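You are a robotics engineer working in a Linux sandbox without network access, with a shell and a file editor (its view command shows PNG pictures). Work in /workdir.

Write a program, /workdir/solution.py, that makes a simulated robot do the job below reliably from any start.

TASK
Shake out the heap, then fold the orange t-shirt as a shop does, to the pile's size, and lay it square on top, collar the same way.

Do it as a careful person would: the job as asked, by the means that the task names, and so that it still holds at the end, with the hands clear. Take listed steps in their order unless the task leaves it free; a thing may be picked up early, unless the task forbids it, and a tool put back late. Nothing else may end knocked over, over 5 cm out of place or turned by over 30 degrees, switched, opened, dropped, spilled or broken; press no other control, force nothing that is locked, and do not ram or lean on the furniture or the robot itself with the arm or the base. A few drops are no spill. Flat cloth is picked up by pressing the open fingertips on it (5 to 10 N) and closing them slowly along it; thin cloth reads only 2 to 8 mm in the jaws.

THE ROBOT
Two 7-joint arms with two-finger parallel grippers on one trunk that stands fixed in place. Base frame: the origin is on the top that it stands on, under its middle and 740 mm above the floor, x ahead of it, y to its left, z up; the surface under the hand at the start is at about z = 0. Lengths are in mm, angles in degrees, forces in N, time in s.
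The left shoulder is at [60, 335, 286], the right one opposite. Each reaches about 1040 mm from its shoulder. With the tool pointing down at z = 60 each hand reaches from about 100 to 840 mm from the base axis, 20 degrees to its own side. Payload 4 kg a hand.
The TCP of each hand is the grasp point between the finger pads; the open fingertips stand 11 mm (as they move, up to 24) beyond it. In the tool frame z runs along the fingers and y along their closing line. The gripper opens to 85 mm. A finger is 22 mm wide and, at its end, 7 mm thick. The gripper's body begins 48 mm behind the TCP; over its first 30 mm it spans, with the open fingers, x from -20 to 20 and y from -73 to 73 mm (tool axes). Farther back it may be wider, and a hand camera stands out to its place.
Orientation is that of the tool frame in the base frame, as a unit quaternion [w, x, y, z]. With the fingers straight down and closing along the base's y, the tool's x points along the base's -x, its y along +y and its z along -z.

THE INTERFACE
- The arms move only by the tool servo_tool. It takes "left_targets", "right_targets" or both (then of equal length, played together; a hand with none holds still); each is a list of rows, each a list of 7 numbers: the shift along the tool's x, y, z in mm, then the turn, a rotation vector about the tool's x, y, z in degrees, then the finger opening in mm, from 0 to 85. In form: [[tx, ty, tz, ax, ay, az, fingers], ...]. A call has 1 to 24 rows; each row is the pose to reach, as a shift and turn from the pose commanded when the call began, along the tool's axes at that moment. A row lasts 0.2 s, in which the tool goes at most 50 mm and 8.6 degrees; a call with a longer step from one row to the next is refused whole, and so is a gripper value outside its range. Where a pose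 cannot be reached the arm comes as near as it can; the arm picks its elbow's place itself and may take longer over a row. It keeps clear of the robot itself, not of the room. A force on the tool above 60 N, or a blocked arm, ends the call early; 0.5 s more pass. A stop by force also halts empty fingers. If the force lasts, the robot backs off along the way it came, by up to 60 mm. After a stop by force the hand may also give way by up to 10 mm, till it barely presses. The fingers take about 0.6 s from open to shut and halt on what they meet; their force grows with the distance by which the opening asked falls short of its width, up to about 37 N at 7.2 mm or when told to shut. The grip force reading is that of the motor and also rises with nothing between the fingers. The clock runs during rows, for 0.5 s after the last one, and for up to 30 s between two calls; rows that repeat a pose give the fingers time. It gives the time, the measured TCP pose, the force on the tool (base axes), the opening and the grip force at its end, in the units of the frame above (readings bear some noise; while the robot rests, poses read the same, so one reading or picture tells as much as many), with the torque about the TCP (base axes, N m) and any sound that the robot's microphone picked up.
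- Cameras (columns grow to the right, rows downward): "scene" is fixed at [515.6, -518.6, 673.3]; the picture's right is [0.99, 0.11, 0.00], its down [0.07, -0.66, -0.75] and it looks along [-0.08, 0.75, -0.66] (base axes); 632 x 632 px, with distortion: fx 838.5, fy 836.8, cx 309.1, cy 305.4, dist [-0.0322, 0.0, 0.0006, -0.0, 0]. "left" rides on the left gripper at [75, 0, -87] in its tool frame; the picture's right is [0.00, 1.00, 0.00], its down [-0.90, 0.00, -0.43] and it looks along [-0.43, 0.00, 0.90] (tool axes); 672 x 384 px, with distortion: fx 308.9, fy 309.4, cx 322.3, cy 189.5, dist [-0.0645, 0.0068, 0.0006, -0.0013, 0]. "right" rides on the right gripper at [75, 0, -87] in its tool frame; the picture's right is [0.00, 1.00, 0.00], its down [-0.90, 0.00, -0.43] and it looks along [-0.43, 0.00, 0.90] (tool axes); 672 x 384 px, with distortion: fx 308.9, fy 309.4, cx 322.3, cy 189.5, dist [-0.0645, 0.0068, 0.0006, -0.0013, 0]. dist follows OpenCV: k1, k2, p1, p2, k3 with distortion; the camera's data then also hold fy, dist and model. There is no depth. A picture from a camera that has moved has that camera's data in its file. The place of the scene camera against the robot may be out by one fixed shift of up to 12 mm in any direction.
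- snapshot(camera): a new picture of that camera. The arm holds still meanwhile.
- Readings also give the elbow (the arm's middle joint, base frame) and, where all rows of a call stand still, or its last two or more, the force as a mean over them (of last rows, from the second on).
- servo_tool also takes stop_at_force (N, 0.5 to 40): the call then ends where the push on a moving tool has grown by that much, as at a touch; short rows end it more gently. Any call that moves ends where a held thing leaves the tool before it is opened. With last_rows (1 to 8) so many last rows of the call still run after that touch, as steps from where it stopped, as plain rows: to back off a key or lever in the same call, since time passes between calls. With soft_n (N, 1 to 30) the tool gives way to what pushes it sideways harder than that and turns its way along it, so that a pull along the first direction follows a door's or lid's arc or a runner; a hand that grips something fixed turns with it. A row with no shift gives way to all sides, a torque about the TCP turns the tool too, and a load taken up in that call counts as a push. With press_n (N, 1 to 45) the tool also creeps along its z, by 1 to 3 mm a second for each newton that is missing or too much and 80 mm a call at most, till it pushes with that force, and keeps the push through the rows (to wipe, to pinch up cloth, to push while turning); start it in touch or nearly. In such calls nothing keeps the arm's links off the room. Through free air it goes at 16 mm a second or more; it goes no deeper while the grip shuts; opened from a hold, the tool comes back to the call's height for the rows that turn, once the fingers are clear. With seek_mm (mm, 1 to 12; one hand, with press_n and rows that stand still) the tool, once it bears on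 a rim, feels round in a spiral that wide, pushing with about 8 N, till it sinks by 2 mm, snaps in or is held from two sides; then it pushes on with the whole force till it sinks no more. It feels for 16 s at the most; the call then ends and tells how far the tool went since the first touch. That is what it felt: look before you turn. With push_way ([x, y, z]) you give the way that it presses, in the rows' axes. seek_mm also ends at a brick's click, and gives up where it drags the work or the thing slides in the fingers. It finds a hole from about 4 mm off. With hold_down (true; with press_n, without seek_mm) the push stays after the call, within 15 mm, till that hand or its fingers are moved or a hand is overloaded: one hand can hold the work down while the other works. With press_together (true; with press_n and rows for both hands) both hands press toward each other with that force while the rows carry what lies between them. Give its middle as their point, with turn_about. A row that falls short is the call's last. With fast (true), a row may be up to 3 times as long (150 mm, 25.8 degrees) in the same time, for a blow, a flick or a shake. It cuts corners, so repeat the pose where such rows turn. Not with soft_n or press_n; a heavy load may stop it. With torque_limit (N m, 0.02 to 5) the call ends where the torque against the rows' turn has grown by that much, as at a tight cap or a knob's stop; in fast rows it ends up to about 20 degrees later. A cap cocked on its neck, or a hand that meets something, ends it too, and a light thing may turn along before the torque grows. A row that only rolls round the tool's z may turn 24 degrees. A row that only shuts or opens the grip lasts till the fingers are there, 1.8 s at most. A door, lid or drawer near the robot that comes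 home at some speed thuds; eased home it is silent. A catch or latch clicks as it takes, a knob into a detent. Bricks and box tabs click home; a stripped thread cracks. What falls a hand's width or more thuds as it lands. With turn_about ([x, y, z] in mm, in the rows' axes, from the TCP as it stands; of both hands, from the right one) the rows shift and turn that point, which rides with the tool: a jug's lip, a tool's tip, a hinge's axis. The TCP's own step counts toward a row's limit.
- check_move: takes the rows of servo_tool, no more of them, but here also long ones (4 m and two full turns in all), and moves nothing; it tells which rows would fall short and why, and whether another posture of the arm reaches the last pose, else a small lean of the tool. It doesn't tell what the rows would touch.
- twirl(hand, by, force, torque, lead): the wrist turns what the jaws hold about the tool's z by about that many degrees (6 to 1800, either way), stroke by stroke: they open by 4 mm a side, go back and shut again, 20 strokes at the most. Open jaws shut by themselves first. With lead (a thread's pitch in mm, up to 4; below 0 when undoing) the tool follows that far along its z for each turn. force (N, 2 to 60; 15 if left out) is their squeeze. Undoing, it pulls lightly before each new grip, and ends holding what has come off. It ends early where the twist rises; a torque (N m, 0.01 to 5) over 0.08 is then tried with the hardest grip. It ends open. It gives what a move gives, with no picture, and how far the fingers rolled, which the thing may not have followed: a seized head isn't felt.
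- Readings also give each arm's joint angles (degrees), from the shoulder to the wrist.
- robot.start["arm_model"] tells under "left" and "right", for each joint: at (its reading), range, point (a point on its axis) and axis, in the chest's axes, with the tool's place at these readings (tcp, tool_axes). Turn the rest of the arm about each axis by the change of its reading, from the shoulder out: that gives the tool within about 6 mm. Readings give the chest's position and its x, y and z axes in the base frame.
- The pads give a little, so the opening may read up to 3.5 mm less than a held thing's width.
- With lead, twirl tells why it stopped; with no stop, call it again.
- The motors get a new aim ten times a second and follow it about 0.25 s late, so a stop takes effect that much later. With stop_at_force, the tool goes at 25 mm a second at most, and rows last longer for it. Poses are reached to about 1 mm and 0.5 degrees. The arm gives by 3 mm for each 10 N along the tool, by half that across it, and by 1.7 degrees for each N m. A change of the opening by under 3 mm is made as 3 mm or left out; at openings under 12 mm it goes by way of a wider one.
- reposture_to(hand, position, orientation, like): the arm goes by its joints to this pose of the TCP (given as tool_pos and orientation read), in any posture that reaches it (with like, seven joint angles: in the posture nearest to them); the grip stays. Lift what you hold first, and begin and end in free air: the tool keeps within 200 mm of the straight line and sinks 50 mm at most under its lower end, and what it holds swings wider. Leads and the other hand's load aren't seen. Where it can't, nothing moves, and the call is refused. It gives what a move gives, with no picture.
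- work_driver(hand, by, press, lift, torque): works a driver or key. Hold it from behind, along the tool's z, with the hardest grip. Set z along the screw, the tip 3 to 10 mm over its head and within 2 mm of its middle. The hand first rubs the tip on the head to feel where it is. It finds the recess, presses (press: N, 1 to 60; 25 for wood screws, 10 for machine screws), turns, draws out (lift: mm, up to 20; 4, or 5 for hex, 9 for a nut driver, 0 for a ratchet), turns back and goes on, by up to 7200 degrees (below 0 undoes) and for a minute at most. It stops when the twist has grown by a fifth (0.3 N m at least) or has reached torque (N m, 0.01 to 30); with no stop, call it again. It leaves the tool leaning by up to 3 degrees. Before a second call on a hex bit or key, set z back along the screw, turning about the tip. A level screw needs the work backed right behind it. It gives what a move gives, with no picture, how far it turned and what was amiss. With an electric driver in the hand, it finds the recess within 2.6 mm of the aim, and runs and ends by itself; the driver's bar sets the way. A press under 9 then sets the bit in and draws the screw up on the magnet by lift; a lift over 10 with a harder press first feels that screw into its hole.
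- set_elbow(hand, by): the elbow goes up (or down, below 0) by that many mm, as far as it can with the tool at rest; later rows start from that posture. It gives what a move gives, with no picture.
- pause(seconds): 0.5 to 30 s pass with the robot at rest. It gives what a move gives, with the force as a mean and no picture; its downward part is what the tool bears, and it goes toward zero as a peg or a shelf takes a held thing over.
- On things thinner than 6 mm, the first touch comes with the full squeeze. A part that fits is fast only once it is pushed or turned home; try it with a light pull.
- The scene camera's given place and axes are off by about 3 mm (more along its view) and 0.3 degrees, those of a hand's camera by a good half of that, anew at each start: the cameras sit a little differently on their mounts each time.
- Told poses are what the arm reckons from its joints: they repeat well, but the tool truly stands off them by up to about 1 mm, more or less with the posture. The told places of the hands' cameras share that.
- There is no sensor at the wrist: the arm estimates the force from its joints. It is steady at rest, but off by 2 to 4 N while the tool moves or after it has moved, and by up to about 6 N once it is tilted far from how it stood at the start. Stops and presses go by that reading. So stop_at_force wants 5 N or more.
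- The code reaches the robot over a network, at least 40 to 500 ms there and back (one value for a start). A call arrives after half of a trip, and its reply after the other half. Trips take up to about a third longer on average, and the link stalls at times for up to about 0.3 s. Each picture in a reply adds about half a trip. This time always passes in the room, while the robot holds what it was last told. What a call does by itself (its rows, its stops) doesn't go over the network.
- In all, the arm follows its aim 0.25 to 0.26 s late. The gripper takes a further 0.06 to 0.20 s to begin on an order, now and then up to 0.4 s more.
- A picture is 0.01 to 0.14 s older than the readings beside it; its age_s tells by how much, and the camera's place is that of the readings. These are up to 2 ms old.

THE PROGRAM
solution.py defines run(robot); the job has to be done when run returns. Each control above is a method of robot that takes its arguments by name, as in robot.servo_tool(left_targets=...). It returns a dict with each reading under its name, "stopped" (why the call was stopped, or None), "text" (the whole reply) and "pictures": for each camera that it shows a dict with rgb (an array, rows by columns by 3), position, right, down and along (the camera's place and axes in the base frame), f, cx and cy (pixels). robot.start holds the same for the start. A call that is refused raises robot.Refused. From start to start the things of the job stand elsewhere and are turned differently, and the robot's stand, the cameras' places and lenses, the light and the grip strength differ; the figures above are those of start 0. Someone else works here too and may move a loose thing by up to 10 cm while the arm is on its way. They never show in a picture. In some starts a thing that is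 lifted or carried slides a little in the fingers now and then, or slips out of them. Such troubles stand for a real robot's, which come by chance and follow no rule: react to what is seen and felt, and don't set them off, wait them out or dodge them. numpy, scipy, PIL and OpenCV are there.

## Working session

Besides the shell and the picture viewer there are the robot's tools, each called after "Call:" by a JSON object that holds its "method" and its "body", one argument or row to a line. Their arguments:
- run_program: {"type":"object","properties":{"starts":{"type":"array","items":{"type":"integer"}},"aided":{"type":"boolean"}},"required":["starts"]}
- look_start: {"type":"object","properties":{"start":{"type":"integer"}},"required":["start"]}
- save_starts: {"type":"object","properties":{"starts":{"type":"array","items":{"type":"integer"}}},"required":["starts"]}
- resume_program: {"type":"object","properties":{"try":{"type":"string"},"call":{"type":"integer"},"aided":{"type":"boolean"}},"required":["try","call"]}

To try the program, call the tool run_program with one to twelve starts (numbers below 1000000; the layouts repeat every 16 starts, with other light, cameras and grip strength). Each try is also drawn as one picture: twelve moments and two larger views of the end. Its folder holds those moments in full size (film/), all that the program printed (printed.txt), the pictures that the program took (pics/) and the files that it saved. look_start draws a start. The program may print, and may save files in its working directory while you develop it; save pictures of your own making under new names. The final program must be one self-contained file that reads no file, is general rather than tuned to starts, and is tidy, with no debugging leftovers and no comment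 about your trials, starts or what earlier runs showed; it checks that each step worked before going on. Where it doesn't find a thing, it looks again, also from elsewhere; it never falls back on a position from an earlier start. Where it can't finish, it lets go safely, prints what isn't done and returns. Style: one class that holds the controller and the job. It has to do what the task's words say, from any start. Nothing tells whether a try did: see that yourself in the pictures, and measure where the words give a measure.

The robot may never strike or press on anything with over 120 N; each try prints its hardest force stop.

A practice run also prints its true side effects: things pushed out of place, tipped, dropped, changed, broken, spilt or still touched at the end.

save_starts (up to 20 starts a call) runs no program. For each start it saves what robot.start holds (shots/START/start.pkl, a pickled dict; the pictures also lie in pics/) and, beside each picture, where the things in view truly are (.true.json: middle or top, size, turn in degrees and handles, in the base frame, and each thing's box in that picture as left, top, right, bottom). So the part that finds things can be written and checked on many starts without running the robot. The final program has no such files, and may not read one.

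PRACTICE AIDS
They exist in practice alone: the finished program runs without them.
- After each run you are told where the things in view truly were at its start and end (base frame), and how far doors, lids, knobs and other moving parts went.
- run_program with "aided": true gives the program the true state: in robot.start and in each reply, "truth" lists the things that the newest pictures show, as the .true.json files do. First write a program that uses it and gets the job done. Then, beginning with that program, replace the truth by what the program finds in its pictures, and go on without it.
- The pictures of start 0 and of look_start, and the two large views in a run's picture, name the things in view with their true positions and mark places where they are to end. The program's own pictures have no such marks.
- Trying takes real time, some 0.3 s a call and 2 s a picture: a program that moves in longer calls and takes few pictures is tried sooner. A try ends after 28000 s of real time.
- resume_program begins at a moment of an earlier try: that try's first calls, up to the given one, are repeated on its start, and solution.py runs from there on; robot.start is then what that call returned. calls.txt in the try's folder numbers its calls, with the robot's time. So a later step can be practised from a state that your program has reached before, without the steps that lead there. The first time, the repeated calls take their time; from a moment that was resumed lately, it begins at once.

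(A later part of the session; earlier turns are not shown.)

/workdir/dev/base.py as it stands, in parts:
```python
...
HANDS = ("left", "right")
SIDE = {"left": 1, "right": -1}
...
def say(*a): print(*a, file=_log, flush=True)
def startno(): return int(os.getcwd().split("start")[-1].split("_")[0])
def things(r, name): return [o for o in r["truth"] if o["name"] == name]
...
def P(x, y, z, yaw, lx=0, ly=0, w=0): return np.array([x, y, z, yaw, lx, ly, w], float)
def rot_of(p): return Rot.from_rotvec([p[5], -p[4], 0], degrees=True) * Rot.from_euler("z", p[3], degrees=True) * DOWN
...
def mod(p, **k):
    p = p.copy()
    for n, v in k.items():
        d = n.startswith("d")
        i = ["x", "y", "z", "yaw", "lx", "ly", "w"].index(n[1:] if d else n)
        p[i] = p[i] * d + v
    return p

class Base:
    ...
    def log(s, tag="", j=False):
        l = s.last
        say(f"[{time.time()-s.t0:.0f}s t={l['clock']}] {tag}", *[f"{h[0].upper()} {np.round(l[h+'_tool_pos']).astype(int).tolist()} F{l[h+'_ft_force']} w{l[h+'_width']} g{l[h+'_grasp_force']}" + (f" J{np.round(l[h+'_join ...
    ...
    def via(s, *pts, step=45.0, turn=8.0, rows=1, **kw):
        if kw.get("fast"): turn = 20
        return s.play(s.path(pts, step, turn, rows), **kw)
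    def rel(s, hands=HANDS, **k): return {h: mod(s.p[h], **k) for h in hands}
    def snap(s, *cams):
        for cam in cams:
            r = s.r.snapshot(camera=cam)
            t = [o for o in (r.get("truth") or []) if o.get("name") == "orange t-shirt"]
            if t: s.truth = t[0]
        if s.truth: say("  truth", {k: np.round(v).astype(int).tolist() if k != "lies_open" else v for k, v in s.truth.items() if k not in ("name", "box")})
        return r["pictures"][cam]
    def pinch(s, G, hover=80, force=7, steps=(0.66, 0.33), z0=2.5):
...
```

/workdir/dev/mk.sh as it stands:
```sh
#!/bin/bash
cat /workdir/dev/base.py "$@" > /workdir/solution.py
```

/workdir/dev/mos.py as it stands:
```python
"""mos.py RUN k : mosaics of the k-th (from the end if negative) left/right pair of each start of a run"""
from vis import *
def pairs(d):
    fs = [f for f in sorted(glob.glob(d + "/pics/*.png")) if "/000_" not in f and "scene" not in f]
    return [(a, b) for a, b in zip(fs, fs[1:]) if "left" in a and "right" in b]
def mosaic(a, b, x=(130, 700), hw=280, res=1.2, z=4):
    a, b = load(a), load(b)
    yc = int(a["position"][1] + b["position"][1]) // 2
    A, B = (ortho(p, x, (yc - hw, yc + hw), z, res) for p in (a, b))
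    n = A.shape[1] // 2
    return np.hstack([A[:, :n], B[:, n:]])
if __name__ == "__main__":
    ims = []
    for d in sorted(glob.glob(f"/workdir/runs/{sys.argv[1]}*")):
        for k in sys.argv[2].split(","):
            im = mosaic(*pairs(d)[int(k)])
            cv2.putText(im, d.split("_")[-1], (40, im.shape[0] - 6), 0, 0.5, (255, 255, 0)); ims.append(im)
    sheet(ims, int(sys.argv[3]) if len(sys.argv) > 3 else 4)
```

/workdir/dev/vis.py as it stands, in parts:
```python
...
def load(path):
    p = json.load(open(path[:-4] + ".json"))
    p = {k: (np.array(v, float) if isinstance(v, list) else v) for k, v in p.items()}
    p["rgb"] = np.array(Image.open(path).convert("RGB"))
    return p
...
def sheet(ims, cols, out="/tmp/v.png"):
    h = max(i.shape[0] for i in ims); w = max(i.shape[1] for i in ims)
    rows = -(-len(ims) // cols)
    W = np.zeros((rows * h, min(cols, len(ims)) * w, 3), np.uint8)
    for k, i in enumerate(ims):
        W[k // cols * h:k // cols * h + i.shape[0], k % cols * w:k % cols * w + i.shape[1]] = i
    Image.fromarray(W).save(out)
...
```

View /tmp/v.png

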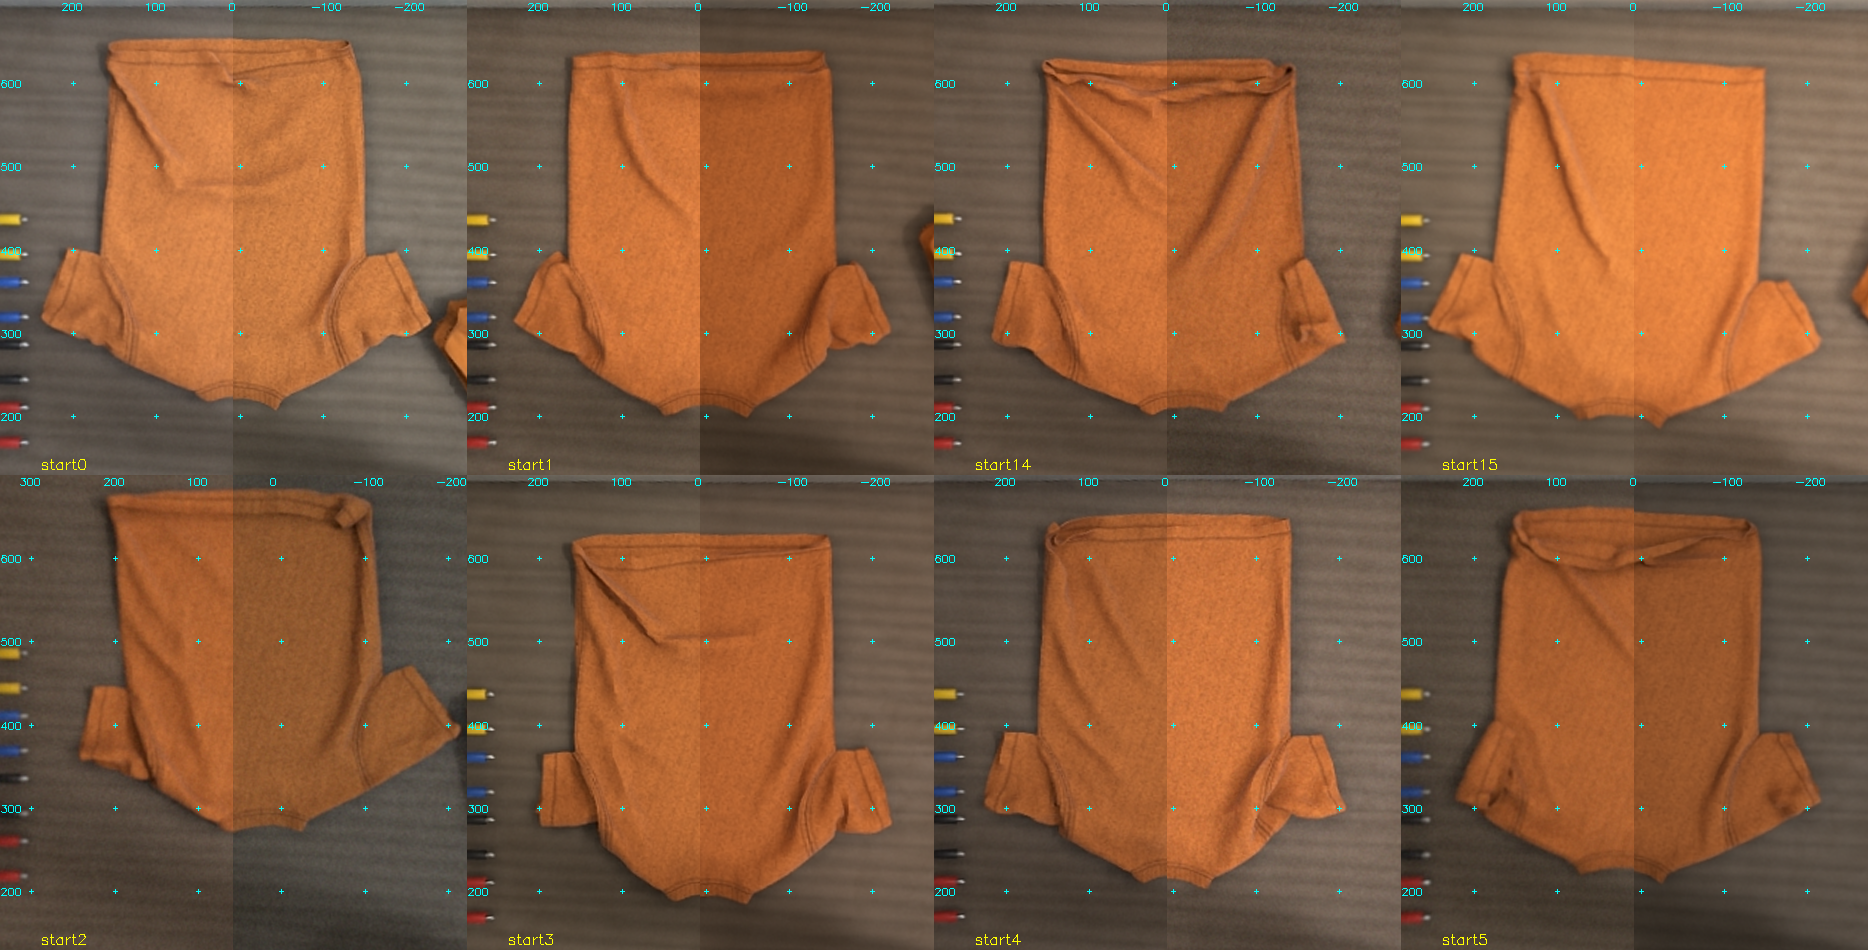

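```bash
cd /workdir/dev && python3 -c "
from vis import *
import pickle
from scipy.spatial.transform import Rotation as Rot
H=np.zeros((300,300)); 
fs=sorted(glob.glob('/workdir/shots/*/pics/000_[lr]*.png'))
acc=np.zeros((384,672))
for f in fs:
    p=load(f); l=np.log(cv2.GaussianBlur(p['rgb'].astype(np.float32),(0,0),1)+4)
    a=l[...,0]-l[...,1]; b=l[...,1]-l[...,2]
    ta,tb=np.median(a[:200]),np.median(b[:200]); tv=np.median(l[:200,:,1])
    m=(a-ta>0.25)&(b-tb>0.2)
    if '/1' in f: print(f[15:],'table %.2f %.2f %.2f'%(ta,tb,tv),'orange',np.percentile((a-ta)[m],[2,50,98]).round(2),np.percentile((b-tb)[m],[2,50,98]).round(2),'wall %.2f %.2f %.2f'%(np.median(a[320:360,280:360])-ta,np.median(b[320:360,280:360])-tb,np.median(l[320:360,280:360,1])-tv))
    H+=np.histogram2d((a-ta).ravel(),(b-tb).ravel(),300,[[-1,2],[-1,2]])[0]
    acc+=p['rgb'].max(-1)<45
im=cv2.applyColorMap((np.log1p(H)/np.log1p(H.max())*255).astype(np.uint8),2)[...,::-1].copy()
im[100,:]=255; im[:,100]=255; im[150,::4]=255; im[::4,150]=255
sheet([im,np.repeat((acc/acc.max()*255).astype(np.uint8)[...,None],3,2)],2)
for s in range(0,16,3):
    d=pickle.load(open(f'/workdir/shots/{s}/start.pkl','rb'))
    for h in ['left']:
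        q=d[h+'_orientation']; r=Rot.from_quat([*q[1:],q[0]]).inv(); p=d['pictures'][h]
        print(s,r.apply(p['position']-d[h+'_tool_pos']).round(),r.apply(p['along']).round(2),p['f'],p['cx'],p['cy'],p['rgb'].shape)
"
```

```text
1/pics/000_left.png table 0.15 0.17 4.61 orange [0.28 0.4  0.55] [0.23 0.46 0.73] wall -0.09 -0.07 0.30
1/pics/000_right.png table 0.21 0.23 4.41 orange [0.29 0.4  0.48] [0.26 0.5  0.7 ] wall -0.10 -0.08 0.43
10/pics/000_left.png table 0.19 0.16 4.52 orange [0.29 0.41 0.56] [0.23 0.44 0.72] wall -0.08 -0.05 0.33
10/pics/000_right.png table 0.18 0.17 4.55 orange [0.29 0.4  0.48] [0.26 0.48 0.65] wall -0.10 -0.09 0.46
11/pics/000_left.png table 0.15 0.10 4.60 orange [0.29 0.41 0.61] [0.23 0.44 0.76] wall -0.08 -0.06 0.21
11/pics/000_right.png table 0.07 0.07 4.88 orange [0.28 0.39 0.48] [0.25 0.46 0.62] wall -0.07 -0.07 0.41
12/pics/000_left.png table 0.14 0.10 4.49 orange [0.3  0.41 0.57] [0.23 0.45 0.7 ] wall -0.09 -0.07 0.33
12/pics/000_right.png table 0.15 0.11 4.43 orange [0.29 0.4  0.5 ] [0.25 0.47 0.7 ] wall -0.08 -0.08 0.53
13/pics/000_left.png table 0.14 0.20 4.54 orange [0.28 0.42 0.57] [0.23 0.46 0.76] wall -0.09 -0.07 0.44
13/pics/000_right.png table 0.10 0.18 4.75 orange [0.28 0.38 0.5 ] [0.26 0.51 0.77] wall -0.09 -0.09 0.37
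14/pics/000_left.png table 0.18 0.17 4.51 orange [0.28 0.39 0.56] [0.24 0.46 0.73] wall -0.10 -0.07 0.35
14/pics/000_right.png table 0.17 0.18 4.50 orange [0.29 0.4  0.48] [0.26 0.49 0.67] wall -0.10 -0.08 0.41
15/pics/000_left.png table 0.15 0.18 4.66 orange [0.28 0.39 0.54] [0.23 0.45 0.72] wall -0.09 -0.08 0.27
15/pics/000_right.png table 0.19 0.20 4.69 orange [0.28 0.36 0.47] [0.25 0.47 0.65] wall -0.09 -0.09 0.35
0 [ 75.   0. -87.] [-0.43  0.    0.9 ] 308.9 322.3 189.5 (384, 672, 3)
3 [ 74.  -0. -87.] [-0.43 -0.    0.9 ] 308.9 322.3 189.5 (384, 672, 3)
6 [ 75.  -0. -87.] [-0.43  0.    0.9 ] 308.9 322.3 189.5 (384, 672, 3)
9 [ 75.  -0. -87.] [-0.43 -0.    0.9 ] 308.9 322.3 189.5 (384, 672, 3)
12 [ 75.   0. -87.] [-0.43 -0.    0.9 ] 308.9 322.3 189.5 (384, 672, 3)
15 [ 75.   0. -87.] [-0.43 -0.    0.9 ] 308.9 322.3 189.5 (384, 672, 3)
```

View /tmp/v.png

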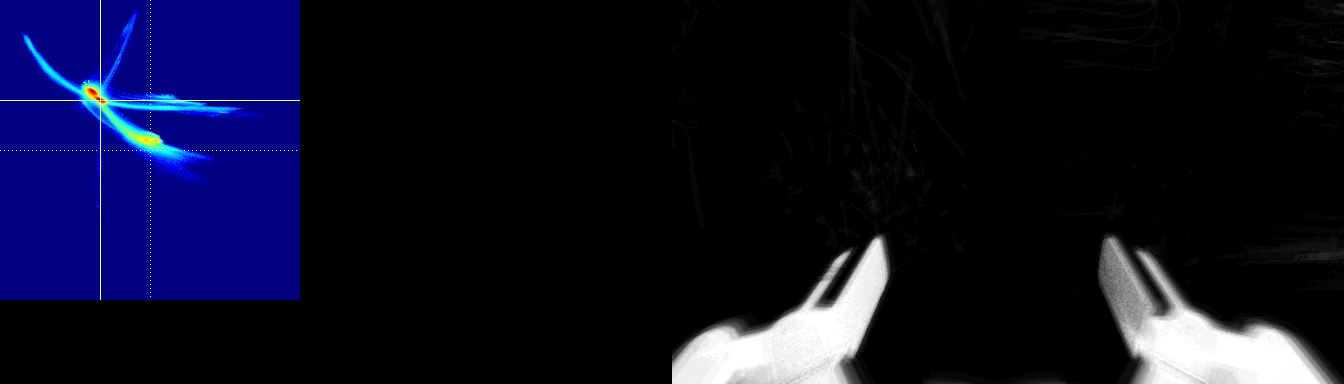

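```bash
cd /workdir && cat > dev/see.py <<'EOF'
from scipy import ndimage as ndi
RES = 2.0
GX, GY = np.meshgrid(np.arange(40, 860, RES), np.arange(-700, 700, RES), indexing="ij")
def project(p, Q):
    d = np.asarray(Q, float) - p["position"]
    z = d @ p["along"]; zz = np.maximum(z, 1e-3)
    x, y = d @ p["right"] / zz, d @ p["down"] / zz
    k1, k2, p1, p2, k3 = p["dist"]
    r2 = np.minimum(x * x + y * y, 3)
    s = 1 + k1 * r2 + k2 * r2 ** 2 + k3 * r2 ** 3
    u = p["f"] * (x * s + 2 * p1 * x * y + p2 * (r2 + 2 * x * x)) + p["cx"]
    v = p["fy"] * (y * s + p1 * (r2 + 2 * y * y) + 2 * p2 * x * y) + p["cy"]
    ok = (z > 1) & (r2 < 3) & (u > 1) & (u < 670) & (v > 1) & (v < 370) & ((y < 0.125) | (np.abs(x) < 0.32))
    return u.astype(np.float32), v.astype(np.float32), ok
def orange(p):
    l = np.log(cv2.GaussianBlur(p["rgb"].astype(np.float32), (0, 0), 0.7) + 4)
    a, b = l[..., 0] - l[..., 1], l[..., 1] - l[..., 2]
    t = (a + b < 0.7); t[220:] = False
    a, b = a - np.median(a[t]), b - np.median(b[t])
    return np.clip(np.minimum(np.minimum(a * 2.6, b * 3), a + b) - 0.52, -0.3, 0.3)
def shirt_mask(pics, z, near):
    num = den = 0
    for p in pics:
        Q = np.stack([GX, GY, np.full_like(GX, z)], -1)
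        u, v, ok = project(p, Q)
        w = ok * np.exp(-np.hypot(GX - p["position"][0], GY - p["position"][1]) / 60)
        num = num + w * cv2.remap(orange(p), u, v, cv2.INTER_LINEAR); den = den + w
    m = ndi.binary_opening(ndi.binary_fill_holes(num > 0), iterations=2)
    core, n = ndi.label(ndi.distance_transform_edt(m) * RES > 45)
    _, ix = ndi.distance_transform_edt(core == 0, return_indices=True)
    lab = core[ix[0], ix[1]] * m
    k = min(range(1, n + 1), key=lambda k: np.hypot(GX[lab == k].mean() - near[0], GY[lab == k].mean() - near[1]))
    return np.c_[GX[lab == k], GY[lab == k]]
def axes(a): a = np.radians(a); return np.array([[np.cos(a), np.sin(a)], [-np.sin(a), np.cos(a)]])
def body(pts, lo=30, hi=200):
    """frame at the far end's middle: returns origin, angle, width"""
    a = 0
    for it in range(3):
        q = pts @ axes(a).T
        end = np.percentile(q[:, 0], 98.5) + 5
        s = np.arange(end - hi, end - lo, 6)
        e = np.array([[f(q[np.abs(q[:, 0] - t) < 3, 1]) for f in (np.max, np.min)] for t in s])
        k, c = np.polyfit(s - end, e.mean(1), 1)
        o = np.array([end, c]) @ axes(a); a += np.degrees(np.arctan(k))
    return o, a, np.median(e[:, 0] - e[:, 1]) + 1
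EOF
cat > dev/e6.py <<'EOF'
STARTS = [0, 1, 3, 4, 5, 14, 15, 2, 6, 11, 12, 17]
def run(robot):
    b = Base(robot); k = STARTS.index(startno())
    t = things(robot.start, "orange t-shirt")[0]
    yel = max(o["centre"] for o in things(robot.start, "yellow plug"))
    pile = max(things(robot.start, "folded orange t-shirt"), key=lambda o: o["centre"][2])
    wall, yc = yel[0] + 255, yel[1] - 268
    def both(x, w, z, yaw, lx=0, ly=0, g=0, dy=0): return {h: P(x, yc + dy + SIDE[h] * w, z, SIDE[h] * yaw, lx, SIDE[h] * ly, g) for h in HANDS}
    def look(x, z, tag):
        b.via(b.rel(z=170), both(x, 150, 450, 90, ly=-10, g=85), fast=True, step=90); b.log("look " + tag, True)
        return shirt_mask([b.snap("left"), b.snap("right")], z, (x, yc))
    R, L = np.array(t["own_corners"][2][:2]), np.array(t["own_corners"][3][:2])
    u = (L - R) / np.linalg.norm(L - R); v = np.array([u[1], -u[0]])
    a = np.degrees(np.arctan2(v[1], v[0])) - 22.7
    rot = lambda d: Rot.from_euler("z", a, degrees=True).apply([*d, 0])[:2]
    L = L + rot([15, 0]); R = R + rot([7, 10])
    ST = (0.45,)
    b.pinch({"left": P(*L, 0, -10 + a, w=36), "right": P(*R, 0, min(15, 35 + a), lx=10, w=36)}, hover=130, steps=ST)
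    x = wall - 300
    b.via(b.rel(dz=20), b.rel(dz=150), both(x, 175, 400, 0, dy=-20)); b.log("up")
    b.via(*[both(x, 180, z, 0, dy=-20) for z in (460, 380, 460, 380, 380)], fast=True, step=140); b.log("shaken")
    b.via(both(wall - 430, 185, 330, 0, dy=-20), both(wall - 420, 185, 290, 0, dy=-20), both(wall - 150, 185, 50, 0, dy=-20), both(wall - 120, 185, 25, 0, dy=-20)); b.log("laid")
    b.via(b.rel(w=45), b.rel(w=45, dz=15), b.rel(w=70, dz=60))
    pts = look(380, 4, "first")
    L, R = np.array(b.truth["own_corners"][0][:2]), np.array(b.truth["own_corners"][1][:2])
    u = (L - R) / np.linalg.norm(L - R); v = np.array([u[1], -u[0]]); a = np.degrees(np.arctan2(v[1], v[0]))
    w, ins, dep, yaw = [(30, 16, 10, 90), (30, 10, 25, 0), (30, 13, 13, 45)][k % 3]
    # yaw 0: across the side edge; yaw 135: along the corner's bisector
    yaw = 135 if yaw == 45 else yaw
    b.pinch({"left": P(*(L - u * ins + v * dep), 0, yaw + a, w=w), "right": P(*(R + u * ins + v * dep), 0, -yaw + a, w=w)}, steps=ST, z0=1)
    hw = 154 - ins - {90: 2, 0: 8, 135: 6}[yaw]
    b.via(b.rel(dz=20), both(380, hw, 250, yaw), both(330, hw, 470, yaw)); b.log("up")
    b.via(*[both(330, hw, z, yaw) for z in (440, 495, 440, 495, 495)], fast=True, step=140); b.log("shaken")
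    e = min(wall - 70, 640)
    b.via(both(e - 385, hw, 470, yaw), both(e - 385, hw, 425, yaw), both(e - 370, hw, 385, yaw), both(e - 20, hw, 50, yaw), both(e, hw, 22, yaw), step=35); b.log("laid")
    b.via(b.rel(w=35), b.rel(w=35, dz=15), b.rel(w=35, dz=60, dx=-10))
    pts = look(e - 210, 4, "flat")
    o, a, W = body(pts); A = axes(a); q = (pts - o) @ A.T; Ln = -q[:, 0].min()
    say("body", o.round(), round(a, 1), round(W), round(Ln))
    def at(h, s, t, z, yaw, ls=0, lt=0, w=0):
        S = SIDE[h]; return P(*(o + np.array([s, S * t]) @ A), z, S * yaw + a, *(np.array([ls, S * lt]) @ A), w)
    F = 97
    def flap(h, s, t, s2, yaw, yaw2, roll, zend=14, high=0.75):
        r = t - F; out = []
        n = 9 if r > 90 else 6
        for th in np.linspace(0, np.pi, n + 1)[1:]:
            f = th / np.pi
            out.append({h: at(h, s + (s2 - s) * f, F + r * np.cos(th), 2 + zend * f + high * r * np.sin(th), yaw + (yaw2 - yaw) * f, 0, roll * f)})
        e = out[-1][h]; d = -rot_of(e).apply([0, 0, 1.])
        out += [{h: mod(e, w=26)}, {h: mod(e, w=26, dx=25 * d[0], dy=25 * d[1], dz=25 * d[2])}, {h: mod(e, w=26, dx=30 * d[0], dy=30 * d[1], z=90)}, {h: at(h, s, 190, 110, yaw, w=30)}]
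        return out
    roll = [0, 25][k // 6]
    mode = ["cuff", "pit"][k % 2]
    G = {}
    for h in HANDS:
        r = q * [1, SIDE[h]]
        if mode == "cuff":
            sl = r[(r[:, 1] > W / 2 + 8) & (r[:, 0] < -180)]
            s = sl[:, 0].mean() if len(sl) else -290
            t = r[np.abs(r[:, 0] - s) < 4, 1].max() - 10
            G[h] = (s, t)
        else:
            G[h] = (-212, W / 2 - 10)
    b.via({h: at(h, *G[h], 200, 0, w=30) for h in HANDS}, fast=True, step=90)
    b.pinch({h: at(h, *G[h], 0, 0, w=30) for h in HANDS}, steps=ST, z0=1)
    for h in HANDS:
        b.via(*flap(h, *G[h], G[h][0], 0, 0, roll * (0.4 if mode == "cuff" and h == "left" else 1)), step=35); b.log("flap " + h, True)
    look(e - 210, 10, "sleeves")
    G = {h: (-45, W / 2 - 10) for h in HANDS}
    b.via({h: at(h, *G[h], 200, 0, w=30) for h in HANDS}, fast=True, step=90)
    if min(np.linalg.norm(np.subtract(b.truth["own_corners"][0], b.truth["own_corners"][1])), 999) > 200:
        G = {h: (-45, abs(((np.array(b.truth["own_corners"][i][:2]) - o) @ A.T)[1]) - 12) for i, h in enumerate(HANDS)}
        b.pinch({h: at(h, *G[h], 0, 0, w=36) for h in HANDS}, steps=ST, z0=1)
        for h in HANDS:
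            b.via(*flap(h, -45, W / 2 - 10, -45, 0, 0, roll * (0.4 if h == "left" else 1)), step=35); b.log("flap " + h, True)
    pts = look(e - 210, 10, "strip")
    o, a, W = body(pts, 30, 360); A = axes(a); q = (pts - o) @ A.T; Ln = -q[:, 0].min()
    say("strip", o.round(), round(a, 1), round(W), round(Ln))
    crease = -Ln + 229 + 6
    end_edge = (k // 2) % 2 == 0
    G = {}
    for h in HANDS:
        r = q * [1, SIDE[h]]
        edge = r[np.abs(r[:, 0] + Ln - 65) < 10, 1].max()
        if end_edge:
            t = edge - 20; G[h] = (r[np.abs(r[:, 1] - t) < 4, 0].min() + 10, t)
        else:
            G[h] = (-Ln + 55, edge - 11)
    yaw, lt = (70, -12) if end_edge else (0, 0)
    ls = -4.4 if end_edge else 0
    b.via({h: at(h, *G[h], 200, yaw, ls, lt, w=36) for h in HANDS}, fast=True, step=90)
    b.pinch({h: at(h, *G[h], 0, yaw, ls, lt, w=36) for h in HANDS}, steps=ST, z0=3)
    out = []
    for th in np.linspace(0, np.pi, 15)[1:]:
        f = th / np.pi
        out.append({h: at(h, crease - (crease - G[h][0]) * np.cos(th), G[h][1], 3 + 28 * f + 0.7 * (crease - G[h][0]) * np.sin(th), yaw, ls, lt) for h in HANDS})
    b.via(*out); b.log("half", True)
    b.via(b.rel(w=30), b.rel(w=30, dz=20), b.rel(w=30, dz=60))
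    pts = look(e - 130, 14, "packet")
    o, a, W = body(pts, 50, 190); A = axes(a); q = (pts - o) @ A.T; Ln = -q[:, 0].min()
    say("packet", o.round(), round(a, 1), round(W), round(Ln))
    d = [35, 60, 90][(k // 4)]
    G = {h: (-Ln + d, (q * [1, SIDE[h]])[np.abs(q[:, 0] + Ln - d) < 10, 1].max() - 16) for h in HANDS}
    b.via({h: at(h, *G[h], 200, 180, w=46) for h in HANDS}, fast=True, step=90)
    b.pinch({h: at(h, *G[h], 0, 180, w=46) for h in HANDS}, steps=(0.5,), z0=5)
    hw = (G["left"][1] + G["right"][1]) / 2
    b.via(*[{h: at(h, -Ln + d + s, G[h][1], z, 180, ls) for h in HANDS} for s, z, ls in ((0, 30, 0), (30, 120, 5), (60, 285 - d, 15))], step=35); b.log("hang", True)
    b.snap("scene", "left")
    a = pile["yaw"] + 90; A = axes(a); o = np.array(pile["centre"][:2])
    s = -Ln / 2 + d; far = Ln / 2
    b.via(*[{h: at(h, s_, hw, z, 180, ls, -15 if h == "left" and o[1] < -400 else 0) for h in HANDS} for s_, z, ls in ((far, 285 - d, 15), (far - 5, 255 - d, 15), (s + 25, 85, 0), (s, 50, -10))], step=35); b.log("placed", True)
    b.via(b.rel(w=40), b.rel(w=40, dz=20), b.rel(w=40, dz=70))
    b.via({"left": P(400, 100, 300, 180, w=85), "right": P(o[0] + 70, o[1], 380, -180, lx=10, w=85)}); b.log("end", True)
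    b.snap("right")
EOF
dev/mk.sh dev/see.py dev/e6.py; cd dev; python3 - <<'EOF'
import numpy as np, cv2, time
from vis import load
from mos import pairs
import glob
exec(open('see.py').read())
for d in sorted(glob.glob('/workdir/runs/007*')):
    t=time.time(); pts=shirt_mask([load(f) for f in pairs(d)[-1]],4,(400,0)); o,a,W=body(pts)
    print(d[-7:],o.round(),round(a,1),round(W),round(-((pts-o)@axes(a).T)[:,0].min()),len(pts)*4,round(time.time()-t,2))
EOF
```

```text
_start0 [651.   6.] -0.1 307 439 140172 0.16
_start1 [635.   7.] -0.0 319 433 139840 0.13
start14 [626.   4.] 0.5 303 421 132100 0.13
start15 [627.  -0.] -4.4 310 436 141888 0.13
_start2 [680.  51.] 4.1 310 409 130516 0.13
_start3 [627.   4.] 0.2 307 439 135700 0.13
_start4 [650.   6.] -1.8 295 441 134196 0.13
_start5 [653.   4.] -3.9 312 436 138744 0.13
```

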